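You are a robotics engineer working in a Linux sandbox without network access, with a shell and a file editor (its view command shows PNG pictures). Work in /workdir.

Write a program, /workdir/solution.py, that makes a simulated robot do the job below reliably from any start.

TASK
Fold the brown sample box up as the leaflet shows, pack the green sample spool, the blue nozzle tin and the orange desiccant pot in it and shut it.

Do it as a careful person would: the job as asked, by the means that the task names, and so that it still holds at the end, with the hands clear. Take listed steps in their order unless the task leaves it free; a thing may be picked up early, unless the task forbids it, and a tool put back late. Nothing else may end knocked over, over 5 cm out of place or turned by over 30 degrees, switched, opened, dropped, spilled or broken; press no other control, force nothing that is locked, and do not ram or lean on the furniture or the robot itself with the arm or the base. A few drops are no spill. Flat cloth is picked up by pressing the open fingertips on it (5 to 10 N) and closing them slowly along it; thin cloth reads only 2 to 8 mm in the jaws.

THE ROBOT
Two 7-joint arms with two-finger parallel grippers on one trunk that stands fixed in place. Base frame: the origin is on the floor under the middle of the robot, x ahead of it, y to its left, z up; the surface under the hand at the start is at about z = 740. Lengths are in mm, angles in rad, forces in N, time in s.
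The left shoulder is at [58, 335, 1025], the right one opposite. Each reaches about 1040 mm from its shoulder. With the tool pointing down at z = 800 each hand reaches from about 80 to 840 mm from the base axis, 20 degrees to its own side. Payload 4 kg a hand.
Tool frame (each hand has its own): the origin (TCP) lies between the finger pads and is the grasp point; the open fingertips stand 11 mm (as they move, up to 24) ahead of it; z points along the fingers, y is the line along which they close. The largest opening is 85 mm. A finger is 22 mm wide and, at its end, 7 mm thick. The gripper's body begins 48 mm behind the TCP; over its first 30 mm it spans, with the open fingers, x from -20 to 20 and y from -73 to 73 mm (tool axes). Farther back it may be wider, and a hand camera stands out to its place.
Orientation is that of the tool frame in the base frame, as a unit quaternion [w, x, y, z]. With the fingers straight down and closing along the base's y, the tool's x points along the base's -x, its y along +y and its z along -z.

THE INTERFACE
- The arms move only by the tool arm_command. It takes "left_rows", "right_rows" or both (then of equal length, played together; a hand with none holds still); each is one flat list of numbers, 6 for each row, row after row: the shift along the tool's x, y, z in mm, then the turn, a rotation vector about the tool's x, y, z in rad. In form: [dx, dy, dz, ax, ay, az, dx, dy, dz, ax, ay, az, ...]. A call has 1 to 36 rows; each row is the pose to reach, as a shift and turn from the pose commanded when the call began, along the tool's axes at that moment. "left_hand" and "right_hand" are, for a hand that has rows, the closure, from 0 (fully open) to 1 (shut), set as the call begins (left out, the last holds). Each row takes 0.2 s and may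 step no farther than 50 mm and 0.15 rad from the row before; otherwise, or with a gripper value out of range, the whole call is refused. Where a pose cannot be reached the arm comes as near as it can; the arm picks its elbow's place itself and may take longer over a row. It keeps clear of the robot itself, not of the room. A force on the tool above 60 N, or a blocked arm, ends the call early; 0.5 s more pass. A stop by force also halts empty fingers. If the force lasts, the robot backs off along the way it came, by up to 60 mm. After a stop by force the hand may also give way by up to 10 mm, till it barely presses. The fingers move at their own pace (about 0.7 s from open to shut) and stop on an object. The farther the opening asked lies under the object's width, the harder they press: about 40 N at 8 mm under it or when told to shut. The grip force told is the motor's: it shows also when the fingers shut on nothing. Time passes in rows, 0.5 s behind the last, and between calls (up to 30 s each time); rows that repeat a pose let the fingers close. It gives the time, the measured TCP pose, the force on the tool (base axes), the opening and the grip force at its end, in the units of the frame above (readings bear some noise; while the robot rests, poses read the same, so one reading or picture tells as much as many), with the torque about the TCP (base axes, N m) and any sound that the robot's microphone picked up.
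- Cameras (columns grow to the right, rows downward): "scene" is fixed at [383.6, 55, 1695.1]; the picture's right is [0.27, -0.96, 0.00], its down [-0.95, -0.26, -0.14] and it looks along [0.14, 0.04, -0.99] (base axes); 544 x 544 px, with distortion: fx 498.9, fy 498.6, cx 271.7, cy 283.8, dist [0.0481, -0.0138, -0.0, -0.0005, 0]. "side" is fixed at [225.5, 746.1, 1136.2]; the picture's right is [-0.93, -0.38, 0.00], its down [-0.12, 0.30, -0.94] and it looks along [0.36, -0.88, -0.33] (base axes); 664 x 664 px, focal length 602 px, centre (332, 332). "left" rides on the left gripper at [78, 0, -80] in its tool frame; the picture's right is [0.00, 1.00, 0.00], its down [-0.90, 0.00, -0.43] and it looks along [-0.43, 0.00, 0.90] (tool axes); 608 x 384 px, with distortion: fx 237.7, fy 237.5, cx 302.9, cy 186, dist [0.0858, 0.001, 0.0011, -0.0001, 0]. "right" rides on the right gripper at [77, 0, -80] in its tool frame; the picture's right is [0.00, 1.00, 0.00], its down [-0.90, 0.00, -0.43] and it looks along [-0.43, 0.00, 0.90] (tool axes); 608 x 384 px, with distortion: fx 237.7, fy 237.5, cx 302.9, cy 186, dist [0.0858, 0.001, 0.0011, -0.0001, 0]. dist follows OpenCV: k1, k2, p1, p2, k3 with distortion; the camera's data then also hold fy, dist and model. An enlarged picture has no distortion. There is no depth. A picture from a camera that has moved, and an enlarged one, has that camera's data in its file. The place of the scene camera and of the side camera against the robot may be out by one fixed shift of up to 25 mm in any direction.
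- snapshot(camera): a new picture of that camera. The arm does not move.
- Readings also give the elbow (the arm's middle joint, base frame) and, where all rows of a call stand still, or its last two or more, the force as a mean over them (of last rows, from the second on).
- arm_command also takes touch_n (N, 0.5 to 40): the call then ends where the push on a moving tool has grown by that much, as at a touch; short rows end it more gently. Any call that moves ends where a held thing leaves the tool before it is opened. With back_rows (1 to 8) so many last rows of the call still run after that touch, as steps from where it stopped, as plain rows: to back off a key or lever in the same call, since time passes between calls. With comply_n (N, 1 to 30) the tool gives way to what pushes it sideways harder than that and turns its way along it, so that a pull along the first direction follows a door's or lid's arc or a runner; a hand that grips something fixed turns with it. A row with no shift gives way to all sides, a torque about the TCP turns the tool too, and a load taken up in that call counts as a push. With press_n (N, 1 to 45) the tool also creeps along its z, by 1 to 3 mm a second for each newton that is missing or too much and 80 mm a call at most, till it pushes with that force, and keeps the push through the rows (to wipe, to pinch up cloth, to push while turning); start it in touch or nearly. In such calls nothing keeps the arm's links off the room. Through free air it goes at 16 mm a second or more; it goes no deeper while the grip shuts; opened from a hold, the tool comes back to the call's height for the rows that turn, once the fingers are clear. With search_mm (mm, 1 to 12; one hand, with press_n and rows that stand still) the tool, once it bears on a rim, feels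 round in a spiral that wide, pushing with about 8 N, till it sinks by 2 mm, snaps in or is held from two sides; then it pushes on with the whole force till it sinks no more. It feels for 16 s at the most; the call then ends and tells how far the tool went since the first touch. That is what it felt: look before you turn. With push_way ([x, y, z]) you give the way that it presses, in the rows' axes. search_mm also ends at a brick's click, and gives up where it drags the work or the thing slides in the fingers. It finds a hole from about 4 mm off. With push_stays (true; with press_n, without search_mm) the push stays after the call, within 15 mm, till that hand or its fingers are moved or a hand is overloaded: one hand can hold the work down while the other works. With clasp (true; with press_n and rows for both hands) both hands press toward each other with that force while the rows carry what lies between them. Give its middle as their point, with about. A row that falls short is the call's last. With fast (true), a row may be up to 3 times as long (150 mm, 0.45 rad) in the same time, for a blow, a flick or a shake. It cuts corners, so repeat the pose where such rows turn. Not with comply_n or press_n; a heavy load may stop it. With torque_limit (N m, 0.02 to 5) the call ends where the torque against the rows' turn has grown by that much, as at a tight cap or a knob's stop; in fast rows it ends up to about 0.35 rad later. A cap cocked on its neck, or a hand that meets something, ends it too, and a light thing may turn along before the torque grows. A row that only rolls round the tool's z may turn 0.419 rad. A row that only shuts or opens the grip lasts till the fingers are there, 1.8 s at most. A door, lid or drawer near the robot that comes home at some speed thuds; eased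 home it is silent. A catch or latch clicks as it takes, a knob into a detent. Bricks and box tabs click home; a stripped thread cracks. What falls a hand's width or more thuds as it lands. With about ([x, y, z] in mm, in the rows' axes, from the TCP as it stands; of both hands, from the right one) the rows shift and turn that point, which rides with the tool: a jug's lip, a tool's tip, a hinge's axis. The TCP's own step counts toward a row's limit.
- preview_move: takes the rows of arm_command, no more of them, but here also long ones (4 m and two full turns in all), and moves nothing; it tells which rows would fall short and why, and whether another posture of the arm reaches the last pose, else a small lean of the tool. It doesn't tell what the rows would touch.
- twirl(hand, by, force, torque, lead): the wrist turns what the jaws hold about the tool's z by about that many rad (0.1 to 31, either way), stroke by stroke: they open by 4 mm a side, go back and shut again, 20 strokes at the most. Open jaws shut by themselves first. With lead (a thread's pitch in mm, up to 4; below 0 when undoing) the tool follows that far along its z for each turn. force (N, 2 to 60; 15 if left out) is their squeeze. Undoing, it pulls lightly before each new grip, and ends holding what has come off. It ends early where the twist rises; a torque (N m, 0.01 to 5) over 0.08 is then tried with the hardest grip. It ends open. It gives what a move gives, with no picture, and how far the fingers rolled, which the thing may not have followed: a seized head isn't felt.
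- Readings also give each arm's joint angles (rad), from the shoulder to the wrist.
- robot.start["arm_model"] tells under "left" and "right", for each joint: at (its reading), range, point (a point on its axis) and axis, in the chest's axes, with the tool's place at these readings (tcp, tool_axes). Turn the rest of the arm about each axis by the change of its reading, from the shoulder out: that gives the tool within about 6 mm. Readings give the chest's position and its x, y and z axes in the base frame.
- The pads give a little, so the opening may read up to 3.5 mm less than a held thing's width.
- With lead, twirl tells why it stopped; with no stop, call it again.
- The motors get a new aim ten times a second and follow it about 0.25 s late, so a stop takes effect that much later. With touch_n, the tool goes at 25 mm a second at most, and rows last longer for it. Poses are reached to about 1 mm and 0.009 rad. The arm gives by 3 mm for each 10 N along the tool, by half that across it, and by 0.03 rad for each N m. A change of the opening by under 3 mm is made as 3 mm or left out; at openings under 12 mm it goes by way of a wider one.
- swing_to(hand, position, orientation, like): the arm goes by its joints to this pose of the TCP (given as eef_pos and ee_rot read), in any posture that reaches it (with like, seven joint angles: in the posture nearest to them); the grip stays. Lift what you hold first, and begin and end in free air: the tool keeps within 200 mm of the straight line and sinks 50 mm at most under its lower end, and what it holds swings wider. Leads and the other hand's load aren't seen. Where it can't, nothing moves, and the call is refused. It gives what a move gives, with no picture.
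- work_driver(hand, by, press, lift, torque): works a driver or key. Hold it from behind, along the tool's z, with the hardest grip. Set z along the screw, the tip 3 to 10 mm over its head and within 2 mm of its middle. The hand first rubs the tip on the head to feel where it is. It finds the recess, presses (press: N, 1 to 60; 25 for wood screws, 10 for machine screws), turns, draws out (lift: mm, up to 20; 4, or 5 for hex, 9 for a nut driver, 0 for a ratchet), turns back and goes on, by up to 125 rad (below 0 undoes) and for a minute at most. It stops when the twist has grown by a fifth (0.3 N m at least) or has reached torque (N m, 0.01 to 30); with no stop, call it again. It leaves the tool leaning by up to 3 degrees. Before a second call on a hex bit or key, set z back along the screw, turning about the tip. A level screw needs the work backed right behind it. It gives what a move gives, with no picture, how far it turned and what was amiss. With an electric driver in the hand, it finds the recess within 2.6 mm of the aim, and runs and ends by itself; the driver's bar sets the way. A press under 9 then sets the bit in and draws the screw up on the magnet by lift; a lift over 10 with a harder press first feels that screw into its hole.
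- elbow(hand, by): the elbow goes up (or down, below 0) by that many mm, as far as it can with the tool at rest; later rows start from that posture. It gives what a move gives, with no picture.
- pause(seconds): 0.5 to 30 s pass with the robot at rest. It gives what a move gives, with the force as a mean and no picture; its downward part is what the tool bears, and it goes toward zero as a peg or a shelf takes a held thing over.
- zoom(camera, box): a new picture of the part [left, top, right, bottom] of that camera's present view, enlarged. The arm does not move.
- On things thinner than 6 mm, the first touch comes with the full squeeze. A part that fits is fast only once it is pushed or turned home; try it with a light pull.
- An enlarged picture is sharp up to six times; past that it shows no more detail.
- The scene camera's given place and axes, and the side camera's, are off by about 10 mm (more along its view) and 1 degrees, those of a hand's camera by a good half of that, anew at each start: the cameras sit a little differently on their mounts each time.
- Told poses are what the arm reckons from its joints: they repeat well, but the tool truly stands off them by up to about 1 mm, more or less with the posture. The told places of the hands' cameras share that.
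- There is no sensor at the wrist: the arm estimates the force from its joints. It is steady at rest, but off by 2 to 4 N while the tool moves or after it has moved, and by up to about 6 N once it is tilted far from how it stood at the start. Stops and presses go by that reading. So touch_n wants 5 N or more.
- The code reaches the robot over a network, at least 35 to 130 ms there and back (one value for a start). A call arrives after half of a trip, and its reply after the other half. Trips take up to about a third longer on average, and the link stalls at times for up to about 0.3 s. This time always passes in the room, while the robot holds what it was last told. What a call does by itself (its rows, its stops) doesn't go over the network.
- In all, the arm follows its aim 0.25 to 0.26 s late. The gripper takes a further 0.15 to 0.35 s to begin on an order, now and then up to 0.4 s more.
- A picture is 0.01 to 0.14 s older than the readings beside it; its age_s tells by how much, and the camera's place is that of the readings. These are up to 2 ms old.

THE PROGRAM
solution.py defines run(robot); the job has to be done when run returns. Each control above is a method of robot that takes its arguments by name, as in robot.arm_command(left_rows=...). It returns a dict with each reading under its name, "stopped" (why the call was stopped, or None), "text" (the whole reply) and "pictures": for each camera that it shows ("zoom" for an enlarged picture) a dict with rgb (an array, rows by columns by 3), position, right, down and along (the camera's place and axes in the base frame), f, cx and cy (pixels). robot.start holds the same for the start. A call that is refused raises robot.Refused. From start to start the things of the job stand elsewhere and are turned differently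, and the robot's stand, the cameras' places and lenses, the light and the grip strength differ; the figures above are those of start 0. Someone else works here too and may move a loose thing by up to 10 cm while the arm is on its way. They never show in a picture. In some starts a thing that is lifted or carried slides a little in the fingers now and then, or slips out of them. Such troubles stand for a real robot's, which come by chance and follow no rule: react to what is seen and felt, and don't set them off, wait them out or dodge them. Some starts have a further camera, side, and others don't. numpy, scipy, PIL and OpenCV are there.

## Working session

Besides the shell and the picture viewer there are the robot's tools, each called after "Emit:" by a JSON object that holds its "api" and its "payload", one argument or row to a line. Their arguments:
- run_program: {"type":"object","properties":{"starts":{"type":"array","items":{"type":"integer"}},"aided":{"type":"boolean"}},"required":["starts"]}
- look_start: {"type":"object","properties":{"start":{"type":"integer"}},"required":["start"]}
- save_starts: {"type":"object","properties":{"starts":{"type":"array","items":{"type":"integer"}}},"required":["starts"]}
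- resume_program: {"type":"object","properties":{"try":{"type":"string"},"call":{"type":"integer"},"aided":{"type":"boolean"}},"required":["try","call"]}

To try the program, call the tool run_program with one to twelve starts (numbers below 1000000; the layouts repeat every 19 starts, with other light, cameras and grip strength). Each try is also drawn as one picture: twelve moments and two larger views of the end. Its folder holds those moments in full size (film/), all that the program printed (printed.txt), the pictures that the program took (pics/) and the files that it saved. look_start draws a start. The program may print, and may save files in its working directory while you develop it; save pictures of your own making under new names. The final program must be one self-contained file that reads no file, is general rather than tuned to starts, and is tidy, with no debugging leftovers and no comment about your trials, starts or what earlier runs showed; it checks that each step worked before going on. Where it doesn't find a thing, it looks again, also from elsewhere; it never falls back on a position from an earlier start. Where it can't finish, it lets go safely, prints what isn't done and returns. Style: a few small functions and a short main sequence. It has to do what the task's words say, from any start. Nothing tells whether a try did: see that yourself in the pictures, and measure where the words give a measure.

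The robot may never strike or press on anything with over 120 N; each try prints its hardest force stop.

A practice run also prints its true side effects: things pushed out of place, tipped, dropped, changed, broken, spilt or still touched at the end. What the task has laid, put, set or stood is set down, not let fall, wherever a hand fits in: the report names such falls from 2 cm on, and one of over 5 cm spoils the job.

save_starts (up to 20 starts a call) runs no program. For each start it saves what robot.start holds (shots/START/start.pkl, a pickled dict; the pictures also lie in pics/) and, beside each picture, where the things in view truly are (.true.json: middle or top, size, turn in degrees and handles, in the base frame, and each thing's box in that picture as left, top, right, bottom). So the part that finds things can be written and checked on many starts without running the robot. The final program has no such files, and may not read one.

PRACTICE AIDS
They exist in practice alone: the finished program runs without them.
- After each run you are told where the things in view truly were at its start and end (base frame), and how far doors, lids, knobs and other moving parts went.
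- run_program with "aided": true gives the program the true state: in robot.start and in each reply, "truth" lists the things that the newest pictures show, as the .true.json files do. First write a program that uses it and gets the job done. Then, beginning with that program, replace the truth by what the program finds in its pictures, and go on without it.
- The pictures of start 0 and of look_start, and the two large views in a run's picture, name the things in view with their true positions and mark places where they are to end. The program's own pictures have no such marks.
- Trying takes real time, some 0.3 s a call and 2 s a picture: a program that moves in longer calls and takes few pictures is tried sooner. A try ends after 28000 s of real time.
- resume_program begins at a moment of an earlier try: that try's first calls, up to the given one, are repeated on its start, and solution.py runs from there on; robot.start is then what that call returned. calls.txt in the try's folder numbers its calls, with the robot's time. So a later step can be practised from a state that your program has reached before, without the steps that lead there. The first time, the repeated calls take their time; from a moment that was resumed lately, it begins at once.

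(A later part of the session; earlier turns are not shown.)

View /tmp/a.png

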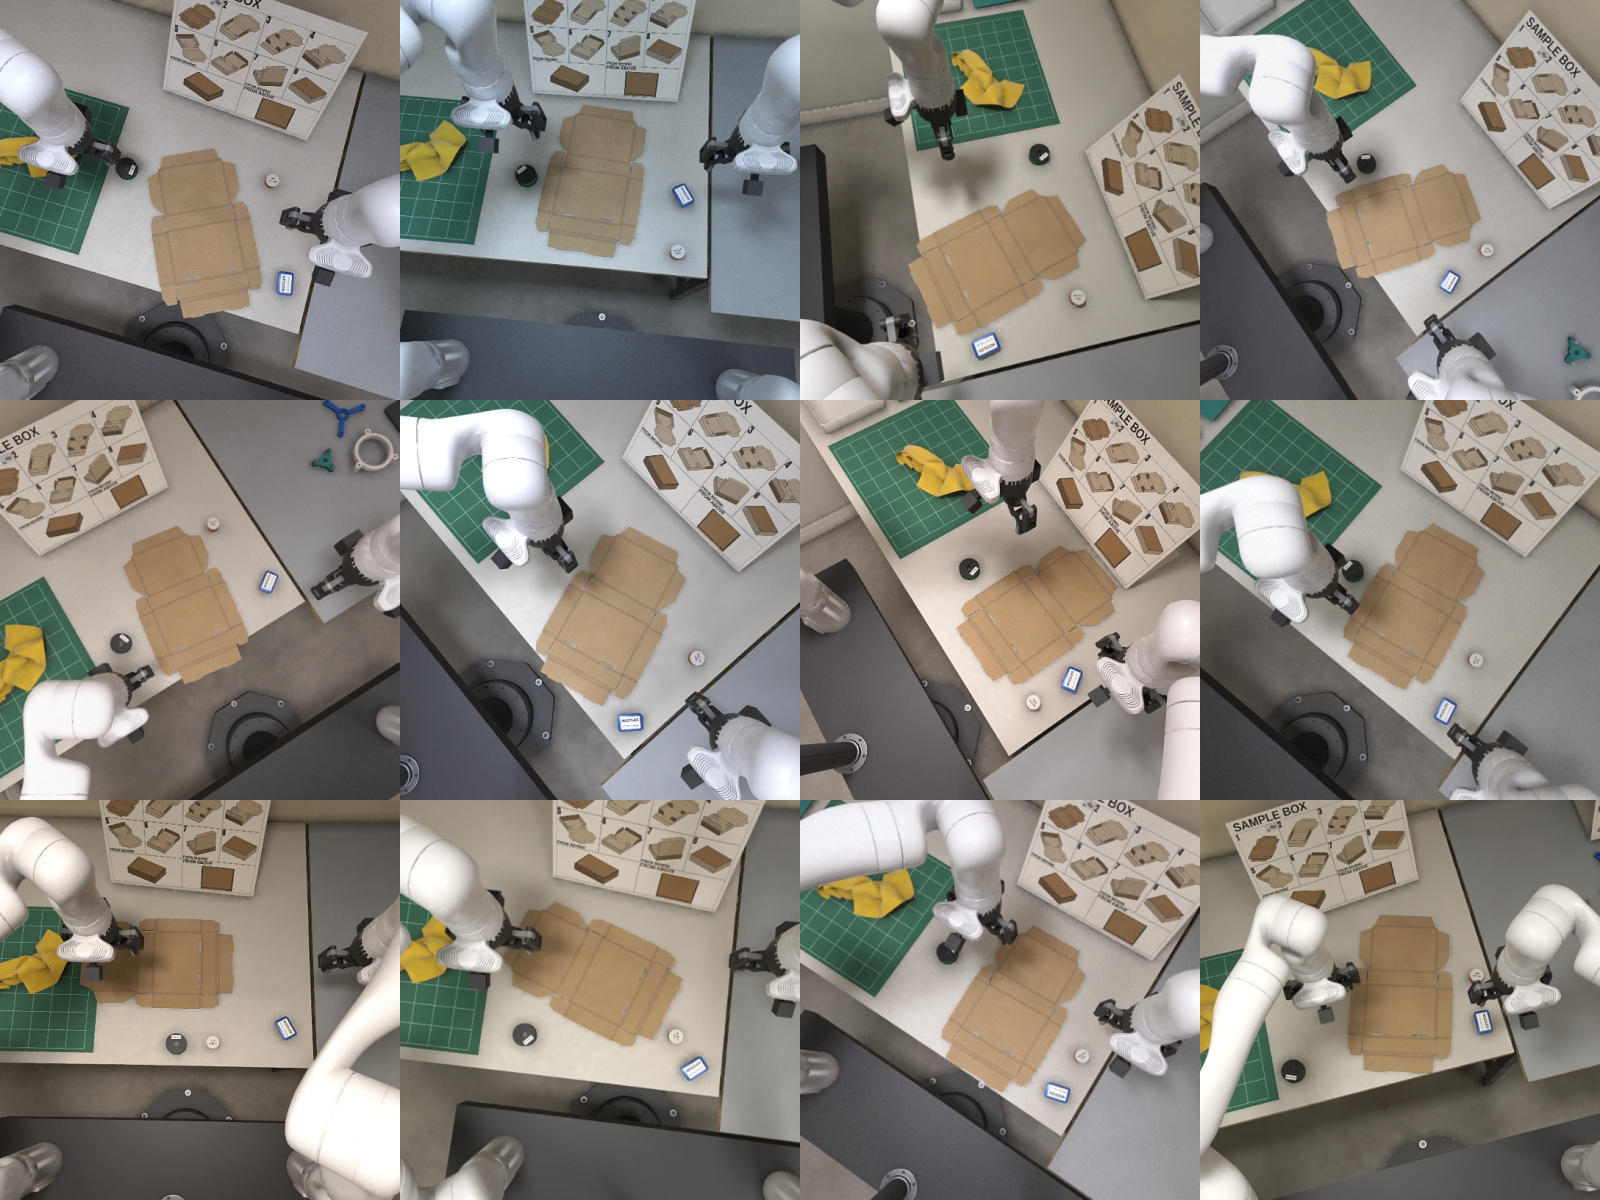

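View /tmp/b.png

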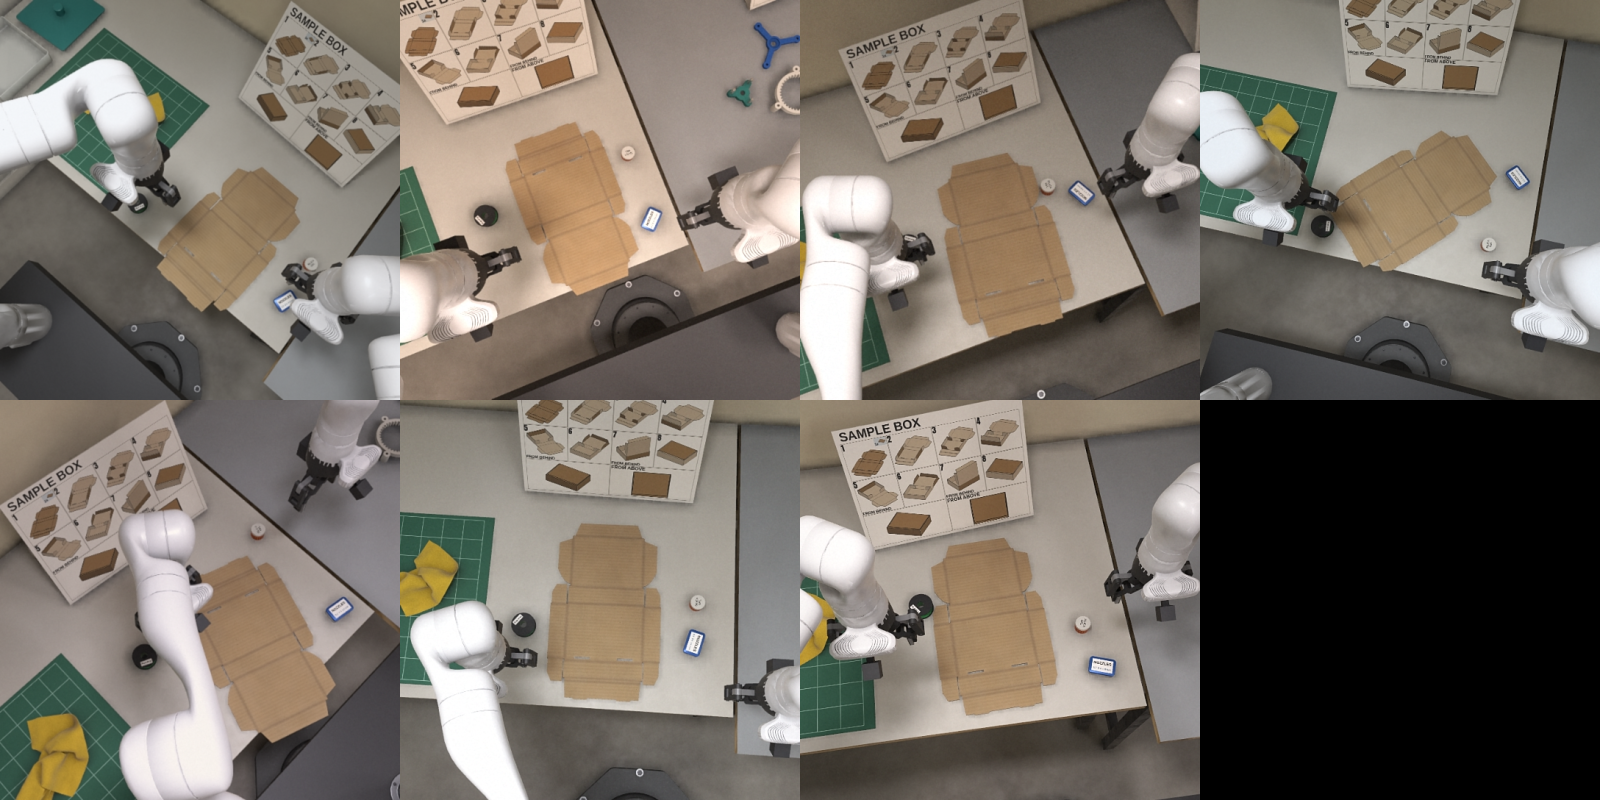

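```bash
cd /workdir; cat > solution.py <<'E'
def run(robot):
    for b in ([60,50,150,140],[120,40,210,130],[180,20,270,110],[240,5,330,95],[85,100,175,190],[135,85,225,175],[190,65,280,155],[245,50,335,140],[110,135,200,225],[220,100,310,190]):
        robot.zoom(camera="scene", box=b)
E
```

```text
(no output)
```

Emit:
{"api": "run_program", "payload": {
  "starts": [14]
}}

```text
start 14: the program ran to its end; ended at 1 s after 10 calls; force stops 0; side effects: none; picture: runs/003_start14/film.png
truly, at the start (base frame, mm): brown sample box middle [509.0, 13.0, 741.0], turned -95.0 degrees; green sample spool middle [618.0, 219.0, 752.0], turned 55.0 degrees; brown sample box inside top [511.0, 13.0, 743.0], turned -95.0 degrees; blue nozzle tin middle [605.0, -210.0, 750.0], turned 27.0 degrees; orange desiccant pot middle [648.0, -140.0, 754.0], turned 178.0 degrees; brown sample box left side middle [519.0, 125.0, 741.0], turned to 0.0 degrees (shut 90.0, open 0.0); brown sample box right side middle [499.0, -98.0, 741.0], turned to 0.0 degrees (shut 90.0, open 0.0); brown sample box left front ear middle [428.0, 133.0, 741.0], turned to -0.0 degrees (shut 90.0, open 0.0); brown sample box right back ear middle [588.0, -106.0, 741.0], turned to 0.0 degrees (shut 90.0, open 0.0); brown sample box right front ear middle [408.0, -90.0, 741.0], turned to -0.0 degrees (shut 90.0, open 0.0); brown sample box left back ear middle [608.0, 117.0, 741.0], turned to 0.0 degrees (shut 90.0, open 0.0); brown sample box right lid wing middle [676.0, -105.0, 741.0], turned to 0.0 degrees (shut 90.0, open 0.0); brown sample box front wall middle [420.0, 21.0, 741.0], turned to -0.0 degrees (shut 90.0, open 0.0); brown sample box wall top middle [396.0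, 24.0, 741.0], turned to -0.0 degrees (shut 90.0, open 0.0); brown sample box inner wall middle [372.0, 26.0, 741.0], turned to -0.0 degrees (shut 90.0, open 0.0); brown sample box left lid wing middle [694.0, 99.0, 741.0], turned to 0.0 degrees (shut 90.0, open 0.0)
truly, at the end (base frame, mm): brown sample box middle [509.0, 13.0, 741.0], turned -95.0 degrees; green sample spool middle [618.0, 219.0, 752.0], turned 55.0 degrees; brown sample box inside top [511.0, 13.0, 743.0], turned -95.0 degrees; blue nozzle tin middle [605.0, -210.0, 750.0], turned 27.0 degrees; orange desiccant pot middle [648.0, -140.0, 754.0], turned 178.0 degrees; brown sample box left side middle [519.0, 125.0, 741.0], turned to 0.0 degrees (shut 90.0, open 0.0); brown sample box right side middle [499.0, -98.0, 741.0], turned to 0.0 degrees (shut 90.0, open 0.0); brown sample box left front ear middle [428.0, 133.0, 741.0], turned to -0.0 degrees (shut 90.0, open 0.0); brown sample box right back ear middle [588.0, -106.0, 741.0], turned to 0.0 degrees (shut 90.0, open 0.0); brown sample box right front ear middle [408.0, -90.0, 741.0], turned to -0.0 degrees (shut 90.0, open 0.0); brown sample box left back ear middle [608.0, 117.0, 741.0], turned to 0.0 degrees (shut 90.0, open 0.0); brown sample box right lid wing middle [676.0, -105.0, 741.0], turned to 0.0 degrees (shut 90.0, open 0.0); brown sample box front wall middle [420.0, 21.0, 741.0], turned to -0.0 degrees (shut 90.0, open 0.0); brown sample box wall top middle [396.0, 24.0, 741.0], turned to -0.0 degrees (shut 90.0, open 0.0); brown sample box inner wall middle [372.0, 26.0, 741.0], turned to -0.0 degrees (shut 90.0, open 0.0); brown sample box left lid wing middle [694.0, 99.0, 741.0], turned to 0.0 degrees (shut 90.0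, open 0.0)
truly, parts that move: brown sample box left side turns from 90 (shut) to 0 (open) degrees: 0 at the start, 0 to 0 on the way, 0 at the end; brown sample box right side turns from 90 (shut) to 0 (open) degrees: 0 at the start, 0 to 0 on the way, 0 at the end; brown sample box left front ear turns from 90 (shut) to 0 (open) degrees: -0 at the start, -0 to -0 on the way, -0 at the end; brown sample box right back ear turns from 90 (shut) to 0 (open) degrees: 0 at the start, 0 to 0 on the way, 0 at the end; brown sample box right front ear turns from 90 (shut) to 0 (open) degrees: -0 at the start, -0 to -0 on the way, -0 at the end; brown sample box left back ear turns from 90 (shut) to 0 (open) degrees: 0 at the start, 0 to 0 on the way, 0 at the end; brown sample box right lid wing turns from 90 (shut) to 0 (open) degrees: 0 at the start, 0 to 0 on the way, 0 at the end; brown sample box front wall turns from 90 (shut) to 0 (open) degrees: -0 at the start, -0 to -0 on the way, -0 at the end
```

```bash
cd /workdir; cat > /tmp/m.py <<'E'
import cv2, numpy as np, json
ims=[cv2.imread(f'runs/003_start14/pics/{i:03d}_zoom.png') for i in range(1,11)]
ims=[cv2.resize(i,(520,520)) for i in ims]
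cv2.imwrite('/tmp/a.png',np.vstack([np.hstack(ims[0:3]),np.hstack(ims[3:6]),np.hstack(ims[6:9])]))
# geometry in box frame from truth
from collections import defaultdict
G=defaultdict(list)
for i in range(19):
    T={}
    for c in ['scene','left','right','side']:
        for t in json.load(open(f'shots/{i}/pics/000_{c}.true.json'))['things']: T[t['name']]=t
    b=T['brown sample box']; c=np.array(b['centre'][:2]); a=np.radians(b['yaw'])
    # refine yaw
    if 'brown sample box left side' in T and 'brown sample box right side' in T:
        d=np.array(T['brown sample box right side']['centre'])-np.array(T['brown sample box left side']['centre']); a=np.arctan2(d[1],d[0])
    R=np.array([[np.cos(a),np.sin(a)],[-np.sin(a),np.cos(a)]])
    for n,t in T.items():
        if 'moves' in t:
            G[n,'c'].append(R@(np.array(t['centre'][:2])-c)); G[n,'p'].append(R@(np.array(t['pivot'][:2])-c)); G[n,'a'].append(R@(np.array(t['axis'][:2])))
            G[n,'s'].append(t['shut_open'])
            if 'handles' in t: G[n,'h'].append(R@(np.array(t['handles'][0][:2])-c))
        elif 'top' in t: G[n,'top'].append(R@(np.array(t['top'][:2])-c))
for k in sorted(G): print(k,len(G[k]),np.round(np.mean(G[k],0),1),np.round(np.std(G[k],0),1))
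E
python3 /tmp/m.py
```

```text
('brown sample box back wall', 'a') 18 [ 1. -0.] [0. 0.]
('brown sample box back wall', 'c') 18 [ 0.1 89.8] [0.4 0.4]
('brown sample box back wall', 'p') 18 [-0. 69.] [0.4 0.3]
('brown sample box back wall', 's') 18 [90.  0.] [0. 0.]
('brown sample box front wall', 'a') 17 [-1.  0.] [0. 0.]
('brown sample box front wall', 'c') 17 [  0.1 -89.8] [0.4 0.4]
('brown sample box front wall', 'p') 17 [ -0.1 -69.1] [0.4 0.3]
('brown sample box front wall', 's') 17 [90.  0.] [0. 0.]
('brown sample box inner wall', 'a') 13 [-1. -0.] [0. 0.]
('brown sample box inner wall', 'c') 13 [   0.  -137.2] [0.4 0.3]
('brown sample box inner wall', 'h') 13 [-1.000e-01 -1.492e+02] [0.5 0.3]
('brown sample box inner wall', 'p') 13 [ 1.000e-01 -1.169e+02] [0.4 0.4]
('brown sample box inner wall', 's') 13 [90.  0.] [0. 0.]
('brown sample box inside', 'top') 19 [0.  1.7] [0.4 0.5]
('brown sample box left back ear', 'a') 18 [ 1. -0.] [0. 0.]
('brown sample box left back ear', 'c') 18 [-112.   89.] [0.3 0.4]
('brown sample box left back ear', 'h') 18 [-103.4  106.1] [0.4 0.5]
('brown sample box left back ear', 'p') 18 [-112.7   65.5] [0.5 0.4]
('brown sample box left back ear', 's') 18 [90.  0.] [0. 0.]
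('brown sample box left front ear', 'a') 16 [-1. -0.] [0. 0.]
('brown sample box left front ear', 'c') 16 [-112.   -91.5] [0.4 0.3]
('brown sample box left front ear', 'h') 16 [-103.4 -110.9] [0.4 0.4]
('brown sample box left front ear', 'p') 16 [-112.7  -65.8] [0.5 0.5]
('brown sample box left front ear', 's') 16 [90.  0.] [0. 0.]
('brown sample box left lid wing', 'a') 15 [0. 1.] [0. 0.]
('brown sample box left lid wing', 'c') 15 [-102.2  176.8] [0.5 0.3]
('brown sample box left lid wing', 'h') 15 [-112.   185.8] [0.6 0.3]
('brown sample box left lid wing', 'p') 15 [-86.9 174.3] [0.5 0.4]
('brown sample box left lid wing', 's') 15 [90.  0.] [0. 0.]
('brown sample box left side', 'a') 19 [0. 1.] [0. 0.]
('brown sample box left side', 'c') 19 [-1.123e+02 -1.000e-01] [0.4 0.3]
('brown sample box left side', 'p') 19 [-91.4  -0.1] [0.4 0.5]
('brown sample box left side', 's') 19 [90.  0.] [0. 0.]
('brown sample box lid', 'a') 11 [ 1. -0.] [0. 0.]
('brown sample box lid', 'c') 11 [ -0.  174.1] [0.5 0.3]
('brown sample box lid', 'p') 11 [ -0.2 110.1] [0.4 0.2]
('brown sample box lid', 's') 11 [90.  0.] [0. 0.]
('brown sample box lid flap', 'a') 6 [ 1. -0.] [0. 0.]
('brown sample box lid flap', 'c') 6 [2.000e-01 2.541e+02] [0.3 0.1]
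('brown sample box lid flap', 'h') 6 [  0.  262.9] [0.3 0.4]
('brown sample box lid flap', 'p') 6 [-1.000e-01  2.379e+02] [0.3 0.3]
('brown sample box lid flap', 's') 6 [90.  0.] [0. 0.]
('brown sample box right back ear', 'a') 15 [ 1. -0.] [0. 0.]
('brown sample box right back ear', 'c') 15 [111.9  89. ] [0.5 0.4]
('brown sample box right back ear', 'h') 15 [107.8 106.1] [0.4 0.4]
('brown sample box right back ear', 'p') 15 [112.7  65.6] [0.4 0.4]
('brown sample box right back ear', 's') 15 [90.  0.] [0. 0.]
('brown sample box right front ear', 'a') 18 [-1.  0.] [0. 0.]
('brown sample box right front ear', 'c') 18 [111.9 -91.5] [0.4 0.4]
('brown sample box right front ear', 'h') 18 [ 107.8 -110.9] [0.4 0.4]
('brown sample box right front ear', 'p') 18 [112.7 -65.8] [0.4 0.3]
('brown sample box right front ear', 's') 18 [90.  0.] [0. 0.]
('brown sample box right lid wing', 'a') 11 [ 0. -1.] [0. 0.]
('brown sample box right lid wing', 'c') 11 [102.4 176.8] [0.5 0.4]
('brown sample box right lid wing', 'h') 11 [111.9 185.8] [0.4 0.3]
('brown sample box right lid wing', 'p') 11 [ 86.7 174.3] [0.3 0.3]
('brown sample box right lid wing', 's') 11 [90.  0.] [0. 0.]
('brown sample box right side', 'a') 18 [-0. -1.] [0. 0.]
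('brown sample box right side', 'c') 18 [ 1.121e+02 -1.000e-01] [0.3 0.3]
('brown sample box right side', 'p') 18 [91.6 -0.1] [0.4 0.4]
('brown sample box right side', 's') 18 [90.  0.] [0. 0.]
('brown sample box wall top', 'a') 13 [-1. -0.] [0. 0.]
('brown sample box wall top', 'c') 13 [ 1.000e-01 -1.137e+02] [0.5 0.4]
('brown sample box wall top', 'p') 13 [   0.  -110.1] [0.4 0.2]
('brown sample box wall top', 's') 13 [90.  0.] [0. 0.]
```

View /tmp/a.png

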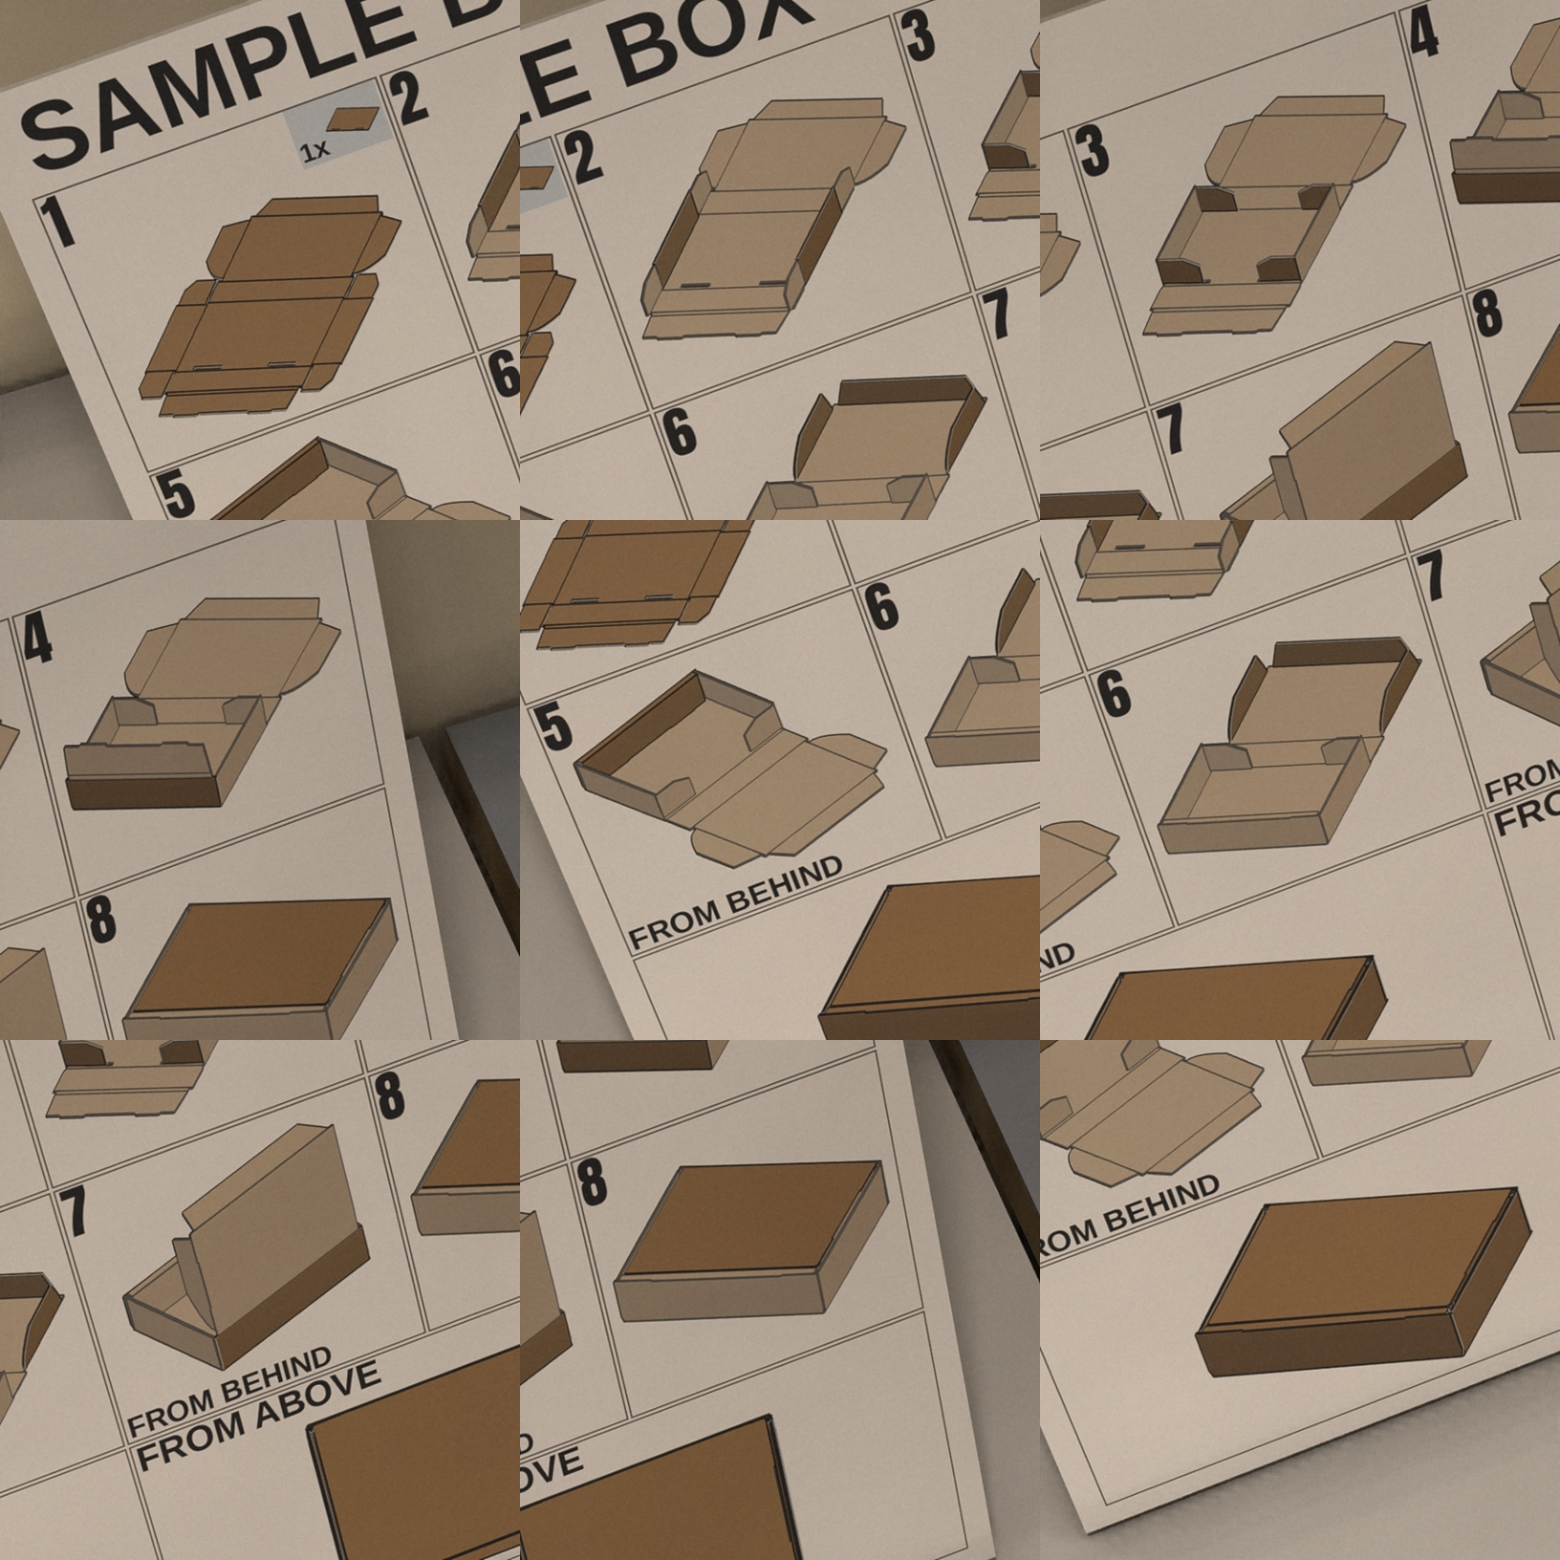

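```bash
cd /workdir; cat > solution.py <<'E'
import time, os, sys, numpy as np
def run(robot):
    print(os.getcwd(), os.listdir('.'), os.path.exists('/workdir/shots'))
    t=time.time()
    r=robot.arm_command(left_rows=[0,0,20,0,0,0, 0,0,40,0,0,0], left_hand=1.0)
    print(time.time()-t, r['text'], list(r['pictures']), [ (x['name'],x.get('now')) for x in r.get('truth',[])])
    t=time.time()
    r=robot.arm_command(left_rows=[0,0,0,0,0,0]*5)
    print(time.time()-t, r['text'], list(r['pictures']))
    t=time.time()
    r=robot.snapshot(camera='side')
    print(time.time()-t, r['text'], list(r['pictures']), {k:(v if k!='rgb' else v.shape) for k,v in r['pictures']['side'].items()})
    r=robot.preview_move(left_rows=[0,-400,0,0,0,0])
    print(r)
    r=robot.zoom(camera='side',box=[100,130,330,400])
    print(r['text'], {k:(v if k!='rgb' else v.shape) for k,v in r['pictures']['zoom'].items()})
    r=robot.pause(seconds=0.5)
    print(r['text'], r.keys())
E
```

```text
(no output)
```

Emit:
{"api": "run_program", "payload": {
  "starts": [0],
  "aided": true
}}

```text
start 0: the program ran to its end; ended at 4 s after 6 calls; force stops 0; side effects: none; picture: runs/004_start0/film.png
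truly, at the start (base frame, mm): brown sample box middle [439.0, 18.0, 741.0], turned -63.0 degrees; green sample spool middle [587.0, 281.0, 752.0], turned -4.0 degrees; brown sample box inside top [440.0, 19.0, 743.0], turned -63.0 degrees; blue nozzle tin middle [418.0, -199.0, 750.0], turned 10.0 degrees; orange desiccant pot middle [666.0, -98.0, 754.0], turned 102.0 degrees; brown sample box left lid wing middle [550.0, 189.0, 741.0], turned to 0.0 degrees (shut 90.0, open 0.0); brown sample box right side middle [489.0, -82.0, 741.0], turned to 0.0 degrees (shut 90.0, open 0.0); brown sample box left back ear middle [468.0, 158.0, 741.0], turned to 0.0 degrees (shut 90.0, open 0.0); brown sample box right front ear middle [408.0, -123.0, 741.0], turned to -0.0 degrees (shut 90.0, open 0.0); brown sample box right back ear middle [569.0, -42.0, 741.0], turned to 0.0 degrees (shut 90.0, open 0.0); yellow cloth middle [562.0, 529.0, 758.0], its own corners [[491.0, 600.0, 743.0], [561.0, 522.0, 743.0], [687.0, 484.0, 743.0], [494.0, 516.0, 743.0]], 25% lying open; brown sample box lid flap middle [666.0, 132.0, 741.0], turned to 0.0 degrees (shut 90.0, open 0.0); brown sample box lid middle [594.0, 96.0, 741.0], turned to -0.0 degrees (shut 90.0, open 0.0); brown sample box left side middle [388.0, 118.0, 741.0], turned to 0.0 degrees (shut 90.0, open 0.0); brown sample box back wall middle [519.0, 58.0, 741.0], turned to -0.0 degrees (shut 90.0, open 0.0); brown sample box right lid wing middle [643.0, 6.0, 741.0], turned to 0.0 degrees (shut 90.0, open 0.0)
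truly, at the end (base frame, mm): brown sample box middle [439.0, 18.0, 741.0], turned -63.0 degrees; green sample spool middle [587.0, 281.0, 752.0], turned -4.0 degrees; brown sample box inside top [440.0, 19.0, 743.0], turned -63.0 degrees; blue nozzle tin middle [418.0, -199.0, 750.0], turned 10.0 degrees; orange desiccant pot middle [666.0, -98.0, 754.0], turned 102.0 degrees; brown sample box left lid wing middle [550.0, 189.0, 741.0], turned to 0.0 degrees (shut 90.0, open 0.0); brown sample box left back ear middle [468.0, 158.0, 741.0], turned to 0.0 degrees (shut 90.0, open 0.0); yellow cloth middle [562.0, 529.0, 758.0], its own corners [[491.0, 600.0, 743.0], [561.0, 522.0, 743.0], [687.0, 484.0, 743.0], [494.0, 516.0, 743.0]], 25% lying open; brown sample box lid flap middle [666.0, 132.0, 741.0], turned to 0.0 degrees (shut 90.0, open 0.0); brown sample box right side middle [489.0, -82.0, 741.0], turned to 0.0 degrees (shut 90.0, open 0.0); brown sample box lid middle [594.0, 96.0, 741.0], turned to -0.0 degrees (shut 90.0, open 0.0); brown sample box right front ear middle [408.0, -123.0, 741.0], turned to -0.0 degrees (shut 90.0, open 0.0); brown sample box right back ear middle [569.0, -42.0, 741.0], turned to 0.0 degrees (shut 90.0, open 0.0); brown sample box left side middle [388.0, 118.0, 741.0], turned to 0.0 degrees (shut 90.0, open 0.0); brown sample box back wall middle [519.0, 58.0, 741.0], turned to -0.0 degrees (shut 90.0, open 0.0); brown sample box right lid wing middle [643.0, 6.0, 741.0], turned to 0.0 degrees (shut 90.0, open 0.0)
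truly, parts that move: brown sample box left lid wing turns from 90 (shut) to 0 (open) degrees: 0 at the start, 0 to 0 on the way, 0 at the end; brown sample box right side turns from 90 (shut) to 0 (open) degrees: 0 at the start, 0 to 0 on the way, 0 at the end; brown sample box left back ear turns from 90 (shut) to 0 (open) degrees: 0 at the start, 0 to 0 on the way, 0 at the end; brown sample box right front ear turns from 90 (shut) to 0 (open) degrees: -0 at the start, -0 to -0 on the way, -0 at the end; brown sample box right back ear turns from 90 (shut) to 0 (open) degrees: 0 at the start, 0 to 0 on the way, 0 at the end; brown sample box lid flap turns from 90 (shut) to 0 (open) degrees: 0 at the start, 0 to 0 on the way, 0 at the end; brown sample box lid turns from 90 (shut) to 0 (open) degrees: -0 at the start, -0 to -0 on the way, -0 at the end; brown sample box left side turns from 90 (shut) to 0 (open) degrees: 0 at the start, 0 to 0 on the way, 0 at the end
moves': 'turns', 'axis': [-0.45, 0.89, 0.0], 'pivot': [431.0, -112.0, 741.0], 'now': -0.0, 'shut_open': [90.0, 0.0]}, {'name': 'brown sample box right back ear', 'centre': [569.0, -42.0, 741.0], 'handles': [[582.0, -30.0, 741.0]], 'moves': 'turns', 'axis': [0.45, -0.89, 0.0], 'pivot': [548.0, -53.0, 741.0], 'now': 0.0, 'shut_open': [90.0, 0.0]}, {'name': 'brown sample box left side', 'centre': [388.0, 118.0, 741.0], 'moves': 'turns', 'axis': [0.89, 0.45, 0.0], 'pivot': [397.0, 99.0, 741.0], 'now': 0.0, 'shut_open': [90.0, 0.0]}, {'name': 'brown sample box back wall', 'centre': [519.0, 58.0, 741.0], 'moves': 'turns', 'axis': [0.45, -0.89, 0.0], 'pivot': [500.0, 49.0, 741.0], 'now': -0.0, 'shut_open': [90.0, 0.0]}, {'name': 'brown sample box right lid wing', 'centre': [643.0, 6.0, 741.0], 'handles': [[655.0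, 2.0, 741.0]], 'moves': 'turns', 'axis': [-0.89, -0.45, 0.0], 'pivot': [633.0, 19.0, 741.0], 'now': 0.0, 'shut_open': [90.0, 0.0]}], 'pictures': {}}
2.46 times; it has an f, cx and cy of its own {'position': array([ 225.5,  746.1, 1136.2]), 'right': array([-0.9265, -0.3762,  0.    ]), 'down': array([-0.1236,  0.3044, -0.9445]), 'along': array([ 0.3553, -0.8751, -0.3285]), 'f': 1479.6, 'cx': 619.7, 'cy': 496.8, 'age_s': 0.05, 'rgb': (664, 664, 3)}
clock: 4.2
left_eef_pos: [546.7, 305.9, 949.0]
left_ee_rot: [0.002, -0.001, 1.0, 0.002]
left_contact_force: [0.9, 0.6, -0.2]
left_mean force: [0.87, 0.57, -0.16]
left_torque: [-0.05, 0.23, -0.12]
left_gripper_width: 0.0
left_gripper_force: 29.7
left_joint angles: [-0.384, 0.613, -0.723, 1.494, 0.426, 1.192, 2.735]
left_elbow: [278.1, 426.0, 1371.8]
right_eef_pos: [519.8, -157.4, 1026.8]
right_ee_rot: [0.001, -0.001, 1.0, 0.002]
right_contact_force: [0.6, 0.3, -0.5]
right_mean force: [0.6, 0.33, -0.49]
right_torque: [-0.1, 0.07, -0.03]
right_gripper_width: 85.3
right_gripper_force: 0.0
right_joint angles: [-0.056, 0.546, -0.71, 1.318, 0.349, 1.4, 2.505]
right_elbow: [274.2, -349.0, 1387.0]
chest position: [-0.1, 0.0, 1024.9]
chest axes: [[1.0, 0.0, 0.0], [0.0, 1.0, 0.0], [0.0, 0.0, 1.0]] dict_keys(['stopped', 'text', 'clock', 'left_eef_pos', 'left_ee_rot', 'left_contact_force', 'left_mean force', 'left_torque', 'left_gripper_width', 'left_gripper_force', 'left_joint angles', 'left_elbow', 'right_eef_pos', 'right_ee_rot', 'right_contact_force', 'right_mean force', 'right_torque', 'right_gripper_width', 'right_gripper_force', 'right_joint angles', 'right_elbow', 'chest position', 'chest axes', 'truth', 'pictures'])
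```

```bash
cd /workdir; d=$(ls -d runs/* | tail -1); cat $d/printed.txt | grep -v "^right_\|chest" | cut -c1-900; cat $d/calls.txt; ls $d/pics
```

```text
/workdir/runs/004_start0 ['.link', 'solution.py', 'printed.txt', 'pics'] True
0.43101048469543457 clock: 1.5
left_eef_pos: [546.6, 305.9, 948.8]
left_ee_rot: [0.002, -0.001, 1.0, 0.002]
left_contact_force: [0.9, 0.6, -0.2]
left_torque: [-0.05, 0.24, -0.11]
left_gripper_width: 0.0
left_gripper_force: 29.9
left_joint angles: [-0.384, 0.613, -0.723, 1.496, 0.426, 1.192, 2.735]
left_elbow: [278.1, 425.9, 1372.1]
left joints allow a turn about the tool's z of: [0.873, -6.283]
0.4401099681854248 clock: 3.0
left_eef_pos: [546.7, 305.9, 948.9]
left_ee_rot: [0.002, -0.001, 1.0, 0.002]
left_contact_force: [0.9, 0.5, -0.1]
left_mean force: [0.87, 0.55, -0.17]
left_torque: [-0.04, 0.23, -0.11]
left_gripper_width: 0.0
left_gripper_force: 29.6
left_joint angles: [-0.384, 0.613, -0.723, 1.494, 0.426, 1.192, 2.735]
left_elbow: [279.1, 426.1, 1372.0]
left joints allow a turn about the tool's z of: [0.873, -6.283]
0.4743967056274414 taken ['side'] {'position': array([ 225.5,  746.1, 1136.2]), 'right': array([-0.9265, -0.3762,  0.    ]), 'down': array([-0.1236,  0.3044, -0.9445]), 'along': array([ 0.3553, -0.8751, -0.3285]), 'f': 601.7, 'cx': 332.0, 'cy': 332.0, 'age_s': 0.049, 'rgb': (664, 664, 3)}
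{'stopped': None, 'text': 'left hand would fall short: row 1 (row 1: the arm would meet the other arm; short by 25.0 mm and 0.0 rad; no clear posture reaches the last pose from here; it does with the tool turned by [-0.262, 0.0, 0.0] rad about the base axes)', 'left hand would fall short': 'row 1 (row 1: the arm would meet the other arm; short by 25.0 mm and 0.0 rad; no clear posture reaches the last pose from here; it does with the tool turned by [-0.262, 0.0, 0.0] rad about the base axes)', 'truth': [{'name': 'brown sample box', 'centre': [439.0, 18.0, 741.0], 'size': [183.0, 138.0, 3.0], 'yaw': -63.0, 'tilt': 0, 'foot_top_z': [740.0, 743.0]}, {'name': 'green sample spool', 'centre': [587.0, 281.0, 752.0], 'size': [56.0, 55.0, 24.0], 'yaw': -4.0, 'tilt': 0, 'foot_top_z': [740.0, 764.0]}, {'name': 'brown sample box inside', 'top': [440.0, 19.0, 743.0], 'size': [156.0, 101.0], 'yaw': -63
2.46 times; it has an f, cx and cy of its own {'position': array([ 225.5,  746.1, 1136.2]), 'right': array([-0.9265, -0.3762,  0.    ]), 'down': array([-0.1236,  0.3044, -0.9445]), 'along': array([ 0.3553, -0.8751, -0.3285]), 'f': 1479.6, 'cx': 619.7, 'cy': 496.8, 'age_s': 0.05, 'rgb': (664, 664, 3)}
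clock: 4.2
left_eef_pos: [546.7, 305.9, 949.0]
left_ee_rot: [0.002, -0.001, 1.0, 0.002]
left_contact_force: [0.9, 0.6, -0.2]
left_mean force: [0.87, 0.57, -0.16]
left_torque: [-0.05, 0.23, -0.12]
left_gripper_width: 0.0
left_gripper_force: 29.7
left_joint angles: [-0.384, 0.613, -0.723, 1.494, 0.426, 1.192, 2.735]
left_elbow: [278.1, 426.0, 1371.8]
1 1.5 s arm_command
2 3.0 s arm_command
3 3.0 s snapshot
4 3.1 s preview_move
5 3.1 s zoom
6 4.2 s pause
000_left.json
000_left.png
000_right.json
000_right.png
000_scene.json
000_scene.png
000_side.json
000_side.png
003_side.json
003_side.png
005_zoom.json
005_zoom.png
```

```bash
mkdir -p /workdir/dev; cd /workdir; cat > dev/lib.py <<'E'
import numpy as np, cv2, json, pickle
from scipy.spatial.transform import Rotation as Rot, Slerp
np.set_printoptions(precision=1, suppress=True, linewidth=200)
_log=None
def log(*a):
    global _log
    if _log is None: _log=open('log.txt','a')
    print(*a,file=_log,flush=True)
TIP=24.0
def rot_of(q): return Rot.from_quat([q[1],q[2],q[3],q[0]]).as_matrix()
def rz(a): return Rot.from_euler('z',a,degrees=True).as_matrix()
def tool(az, lean=(0,0)):
    """tool pointing down, camera side toward azimuth az (deg); body leaned toward lean (deg vector)"""
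    R=rz(az)@np.diag([1.,-1,-1])
    return Rot.from_rotvec(np.radians([-lean[1],lean[0],0])).as_matrix()@R
class Frame:
    def __init__(s,x,y,yaw,z=740.): s.o=np.array([x,y,z],float); s.yaw=yaw; s.R=rz(yaw)
    def p(s,x,y,z): return s.o+s.R@np.array([x,y,z],float)
    def inv(s,p): return s.R.T@(np.asarray(p,float)-s.o)
    def pose(s,x,y,z,az,lean=(0,0),off=(0,0,TIP)):
        R=s.R@tool(az,lean); return (s.p(x,y,z)-R@np.array(off,float),R)
class Bot:
    def __init__(s,robot):
        s.r=robot; s.last=robot.start; s.cmd={}; s.T={}; s.F=None
        s.sync('left'); s.sync('right'); s.take(robot.start)
    def take(s,rep):
        if 'left_eef_pos' in rep: s.last=rep
        for t in rep.get('truth',[]) or []: s.T[t['name'].replace('brown sample box ','')]=t
        s.fresh={t['name'].replace('brown sample box ','') for t in rep.get('truth',[]) or []}
        return rep
    def meas(s,h): return np.array(s.last[h+'_eef_pos'],float), rot_of(s.last[h+'_ee_rot'])
    def force(s,h): return np.array(s.last[h+'_contact_force'],float)
    def sync(s,h): s.cmd[h]=s.meas(h)
    def dense(s,h,way,step,turn):
        out=[]; P,R=s.cmd[h]
        for Q,S in way:
            rv=Rot.from_matrix(R.T@S).as_rotvec()
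            n=max(1,int(np.ceil(max(np.linalg.norm(Q-P)/step,np.linalg.norm(rv)/turn)-1e-6)))
            out+=[(P+(Q-P)*k/n,R@Rot.from_rotvec(rv*k/n).as_matrix()) for k in range(1,n+1)]
            P,R=Q,S
        return out
    def go(s,left=None,right=None,step=40,turn=0.13,grip=None,say=True,**kw):
        W={h:s.dense(h,w,step,turn) for h,w in (('left',left),('right',right)) if w}
        n=max(len(w) for w in W.values())
        for w in W.values(): w+= [w[-1]]*(n-len(w))
        i=0
        while i<n:
            a={}; j=min(n,i+36)
            for h,w in W.items():
                P,R=s.cmd[h]
                for k in range(i,j):
                    if np.linalg.norm(sum((Rot.from_matrix(R.T@w[k][1]).as_rotvec(),)))>2.9: j=min(j,k); break
            for h,w in W.items():
                P,R=s.cmd[h]
                a[h+'_rows']=[float(v) for Q,S in w[i:j] for v in (*(R.T@(Q-P)),*Rot.from_matrix(R.T@S).as_rotvec())]
                if grip and h in grip: a[h+'_hand']=float(grip[h])
            rep=s.take(s.r.arm_command(**a,**kw))
            for h,w in W.items(): s.cmd[h]=w[j-1]
            i=j
            extra=[l for l in rep['text'].split('\n') if not l.startswith(('clock','left_','right_','chest','left joints','right joints'))]
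            if extra: log('   !!',extra)
            if rep['stopped']:
                for h in W: s.sync(h)
                break
        if say: s.say(*W)
        return rep
    def one(s,h,way,grip=None,**kw): return s.go(**{h:way},grip=None if grip is None else {h:grip},**kw)
    def say(s,*hs):
        for h in hs:
            P,R=s.meas(h); F=s.F
            if F: log(f"  t{s.last['clock']:.0f} {h[0]} tip",F.inv(P+R[:,2]*TIP),'err',F.R.T@(P-s.cmd[h][0]),'F',F.R.T@s.force(h),'w',s.last[h+'_gripper_width'])
    def angles(s,tag='',cam='scene'):
        rep=s.take(s.r.snapshot(camera=cam))
        b=s.T['brown sample box']
        log(tag,'BOX',b['centre'],b['yaw'],b['tilt'],' '.join(f"{short(n)}={s.T[n]['now']:.0f}" for n in sorted(s.fresh) if 'now' in s.T[n] and abs(s.T[n]['now'])>0.5))
        return rep
    def true_frame(s):
        b=s.T['brown sample box']; yaw=b['yaw']
        if 'left side' in s.T and 'right side' in s.T and {'left side','right side'}<=s.fresh:
            d=np.array(s.T['right side']['pivot'])-np.array(s.T['left side']['pivot']); y2=np.degrees(np.arctan2(d[1],d[0]))
            yaw=yaw+np.clip((y2-yaw+180)%360-180,-.5,.5)*.5
        s.F=Frame(b['centre'][0],b['centre'][1],yaw); return s.F
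def short(n): return {'lid':'lid','lid flap':'flap','front wall':'fw','wall top':'top','inner wall':'iw','back wall':'bw'}.get(n,''.join(w[0] for w in n.split()).upper())
E
cat > dev/show.py <<'E'
import sys,glob,cv2,numpy as np,os
d=sorted(glob.glob('/workdir/runs/*'),key=os.path.getmtime)[-1] if len(sys.argv)<2 or sys.argv[1]=='-' else glob.glob('/workdir/runs/'+sys.argv[1]+'*')[0]
pat=sys.argv[2] if len(sys.argv)>2 else 'zoom'
W=int(sys.argv[3]) if len(sys.argv)>3 else 400
print(d)
if os.path.exists(d+'/log.txt') and len(sys.argv)<5: print(open(d+'/log.txt').read())
fs=[f for f in sorted(glob.glob(d+'/pics/*.png')) if any(p in os.path.basename(f) for p in pat.split(',')) and not os.path.basename(f).startswith('000')]
if fs:
    ims=[]
    for f in fs:
        im=cv2.imread(f); im=cv2.resize(im,(W,int(W*im.shape[0]/im.shape[1])),interpolation=cv2.INTER_AREA)
        cv2.putText(im,os.path.basename(f)[:-4],(3,14),0,.5,(0,255,255),1); ims.append(im)
    H=max(i.shape[0] for i in ims); ims=[cv2.copyMakeBorder(i,0,H-i.shape[0],0,0,0) for i in ims]
    c=min(len(ims),max(1,1600//W)); ims+=[np.zeros_like(ims[0])]*(-len(ims)%c)
    cv2.imwrite('/tmp/a.png',np.vstack([np.hstack(ims[i:i+c]) for i in range(0,len(ims),c)]))
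E
cat > solution.py <<'E'
import sys; sys.path.insert(0,'/workdir/dev')
from lib import *
def view(b,p,size=130,cam='side'):
    c=b.r.start['pictures'].get(cam) if cam in b.r.start['pictures'] else b.r.snapshot(camera=cam)['pictures'][cam]
    d=p-c['position']; z=d@c['along']; u=c['cx']+c['f']*(d@c['right'])/z; v=c['cy']+c['f']*(d@c['down'])/z; r=size*c['f']/z
    b.take(b.r.zoom(camera=cam,box=[int(max(0,u-r)),int(max(0,v-r)),int(u+r),int(v+r)]))
def run(robot):
    b=Bot(robot); F=b.true_frame()
    b.go(left=[F.pose(-145,40,100,180)],right=[F.pose(45,0,100,0)] ,grip={'left':1,'right':1})
    b.go(left=[F.pose(-145,40,10,180)],right=[F.pose(45,0,10,0)])
    for z in (4,2,1,0,-1,-2):
        b.go(left=[F.pose(-145,40,z,180)],right=[F.pose(45,0,z,0)])
    view(b,F.p(-100,0,40))
    b.go(left=[F.pose(-145,40,0.7,180)],right=[F.pose(45,0,-4,0)])
    for x in (-142,-141,-140,-139,-138,-137):
        b.go(left=[F.pose(x,40,.7,180)])
    b.say('right')
    for x,z in ((-137,4),(-136,8),(-134,13),(-130,18)):
        b.go(left=[F.pose(x,40,z,180)]); b.angles()
    view(b,F.p(-100,0,40))
E
```

```text
(no output)
```

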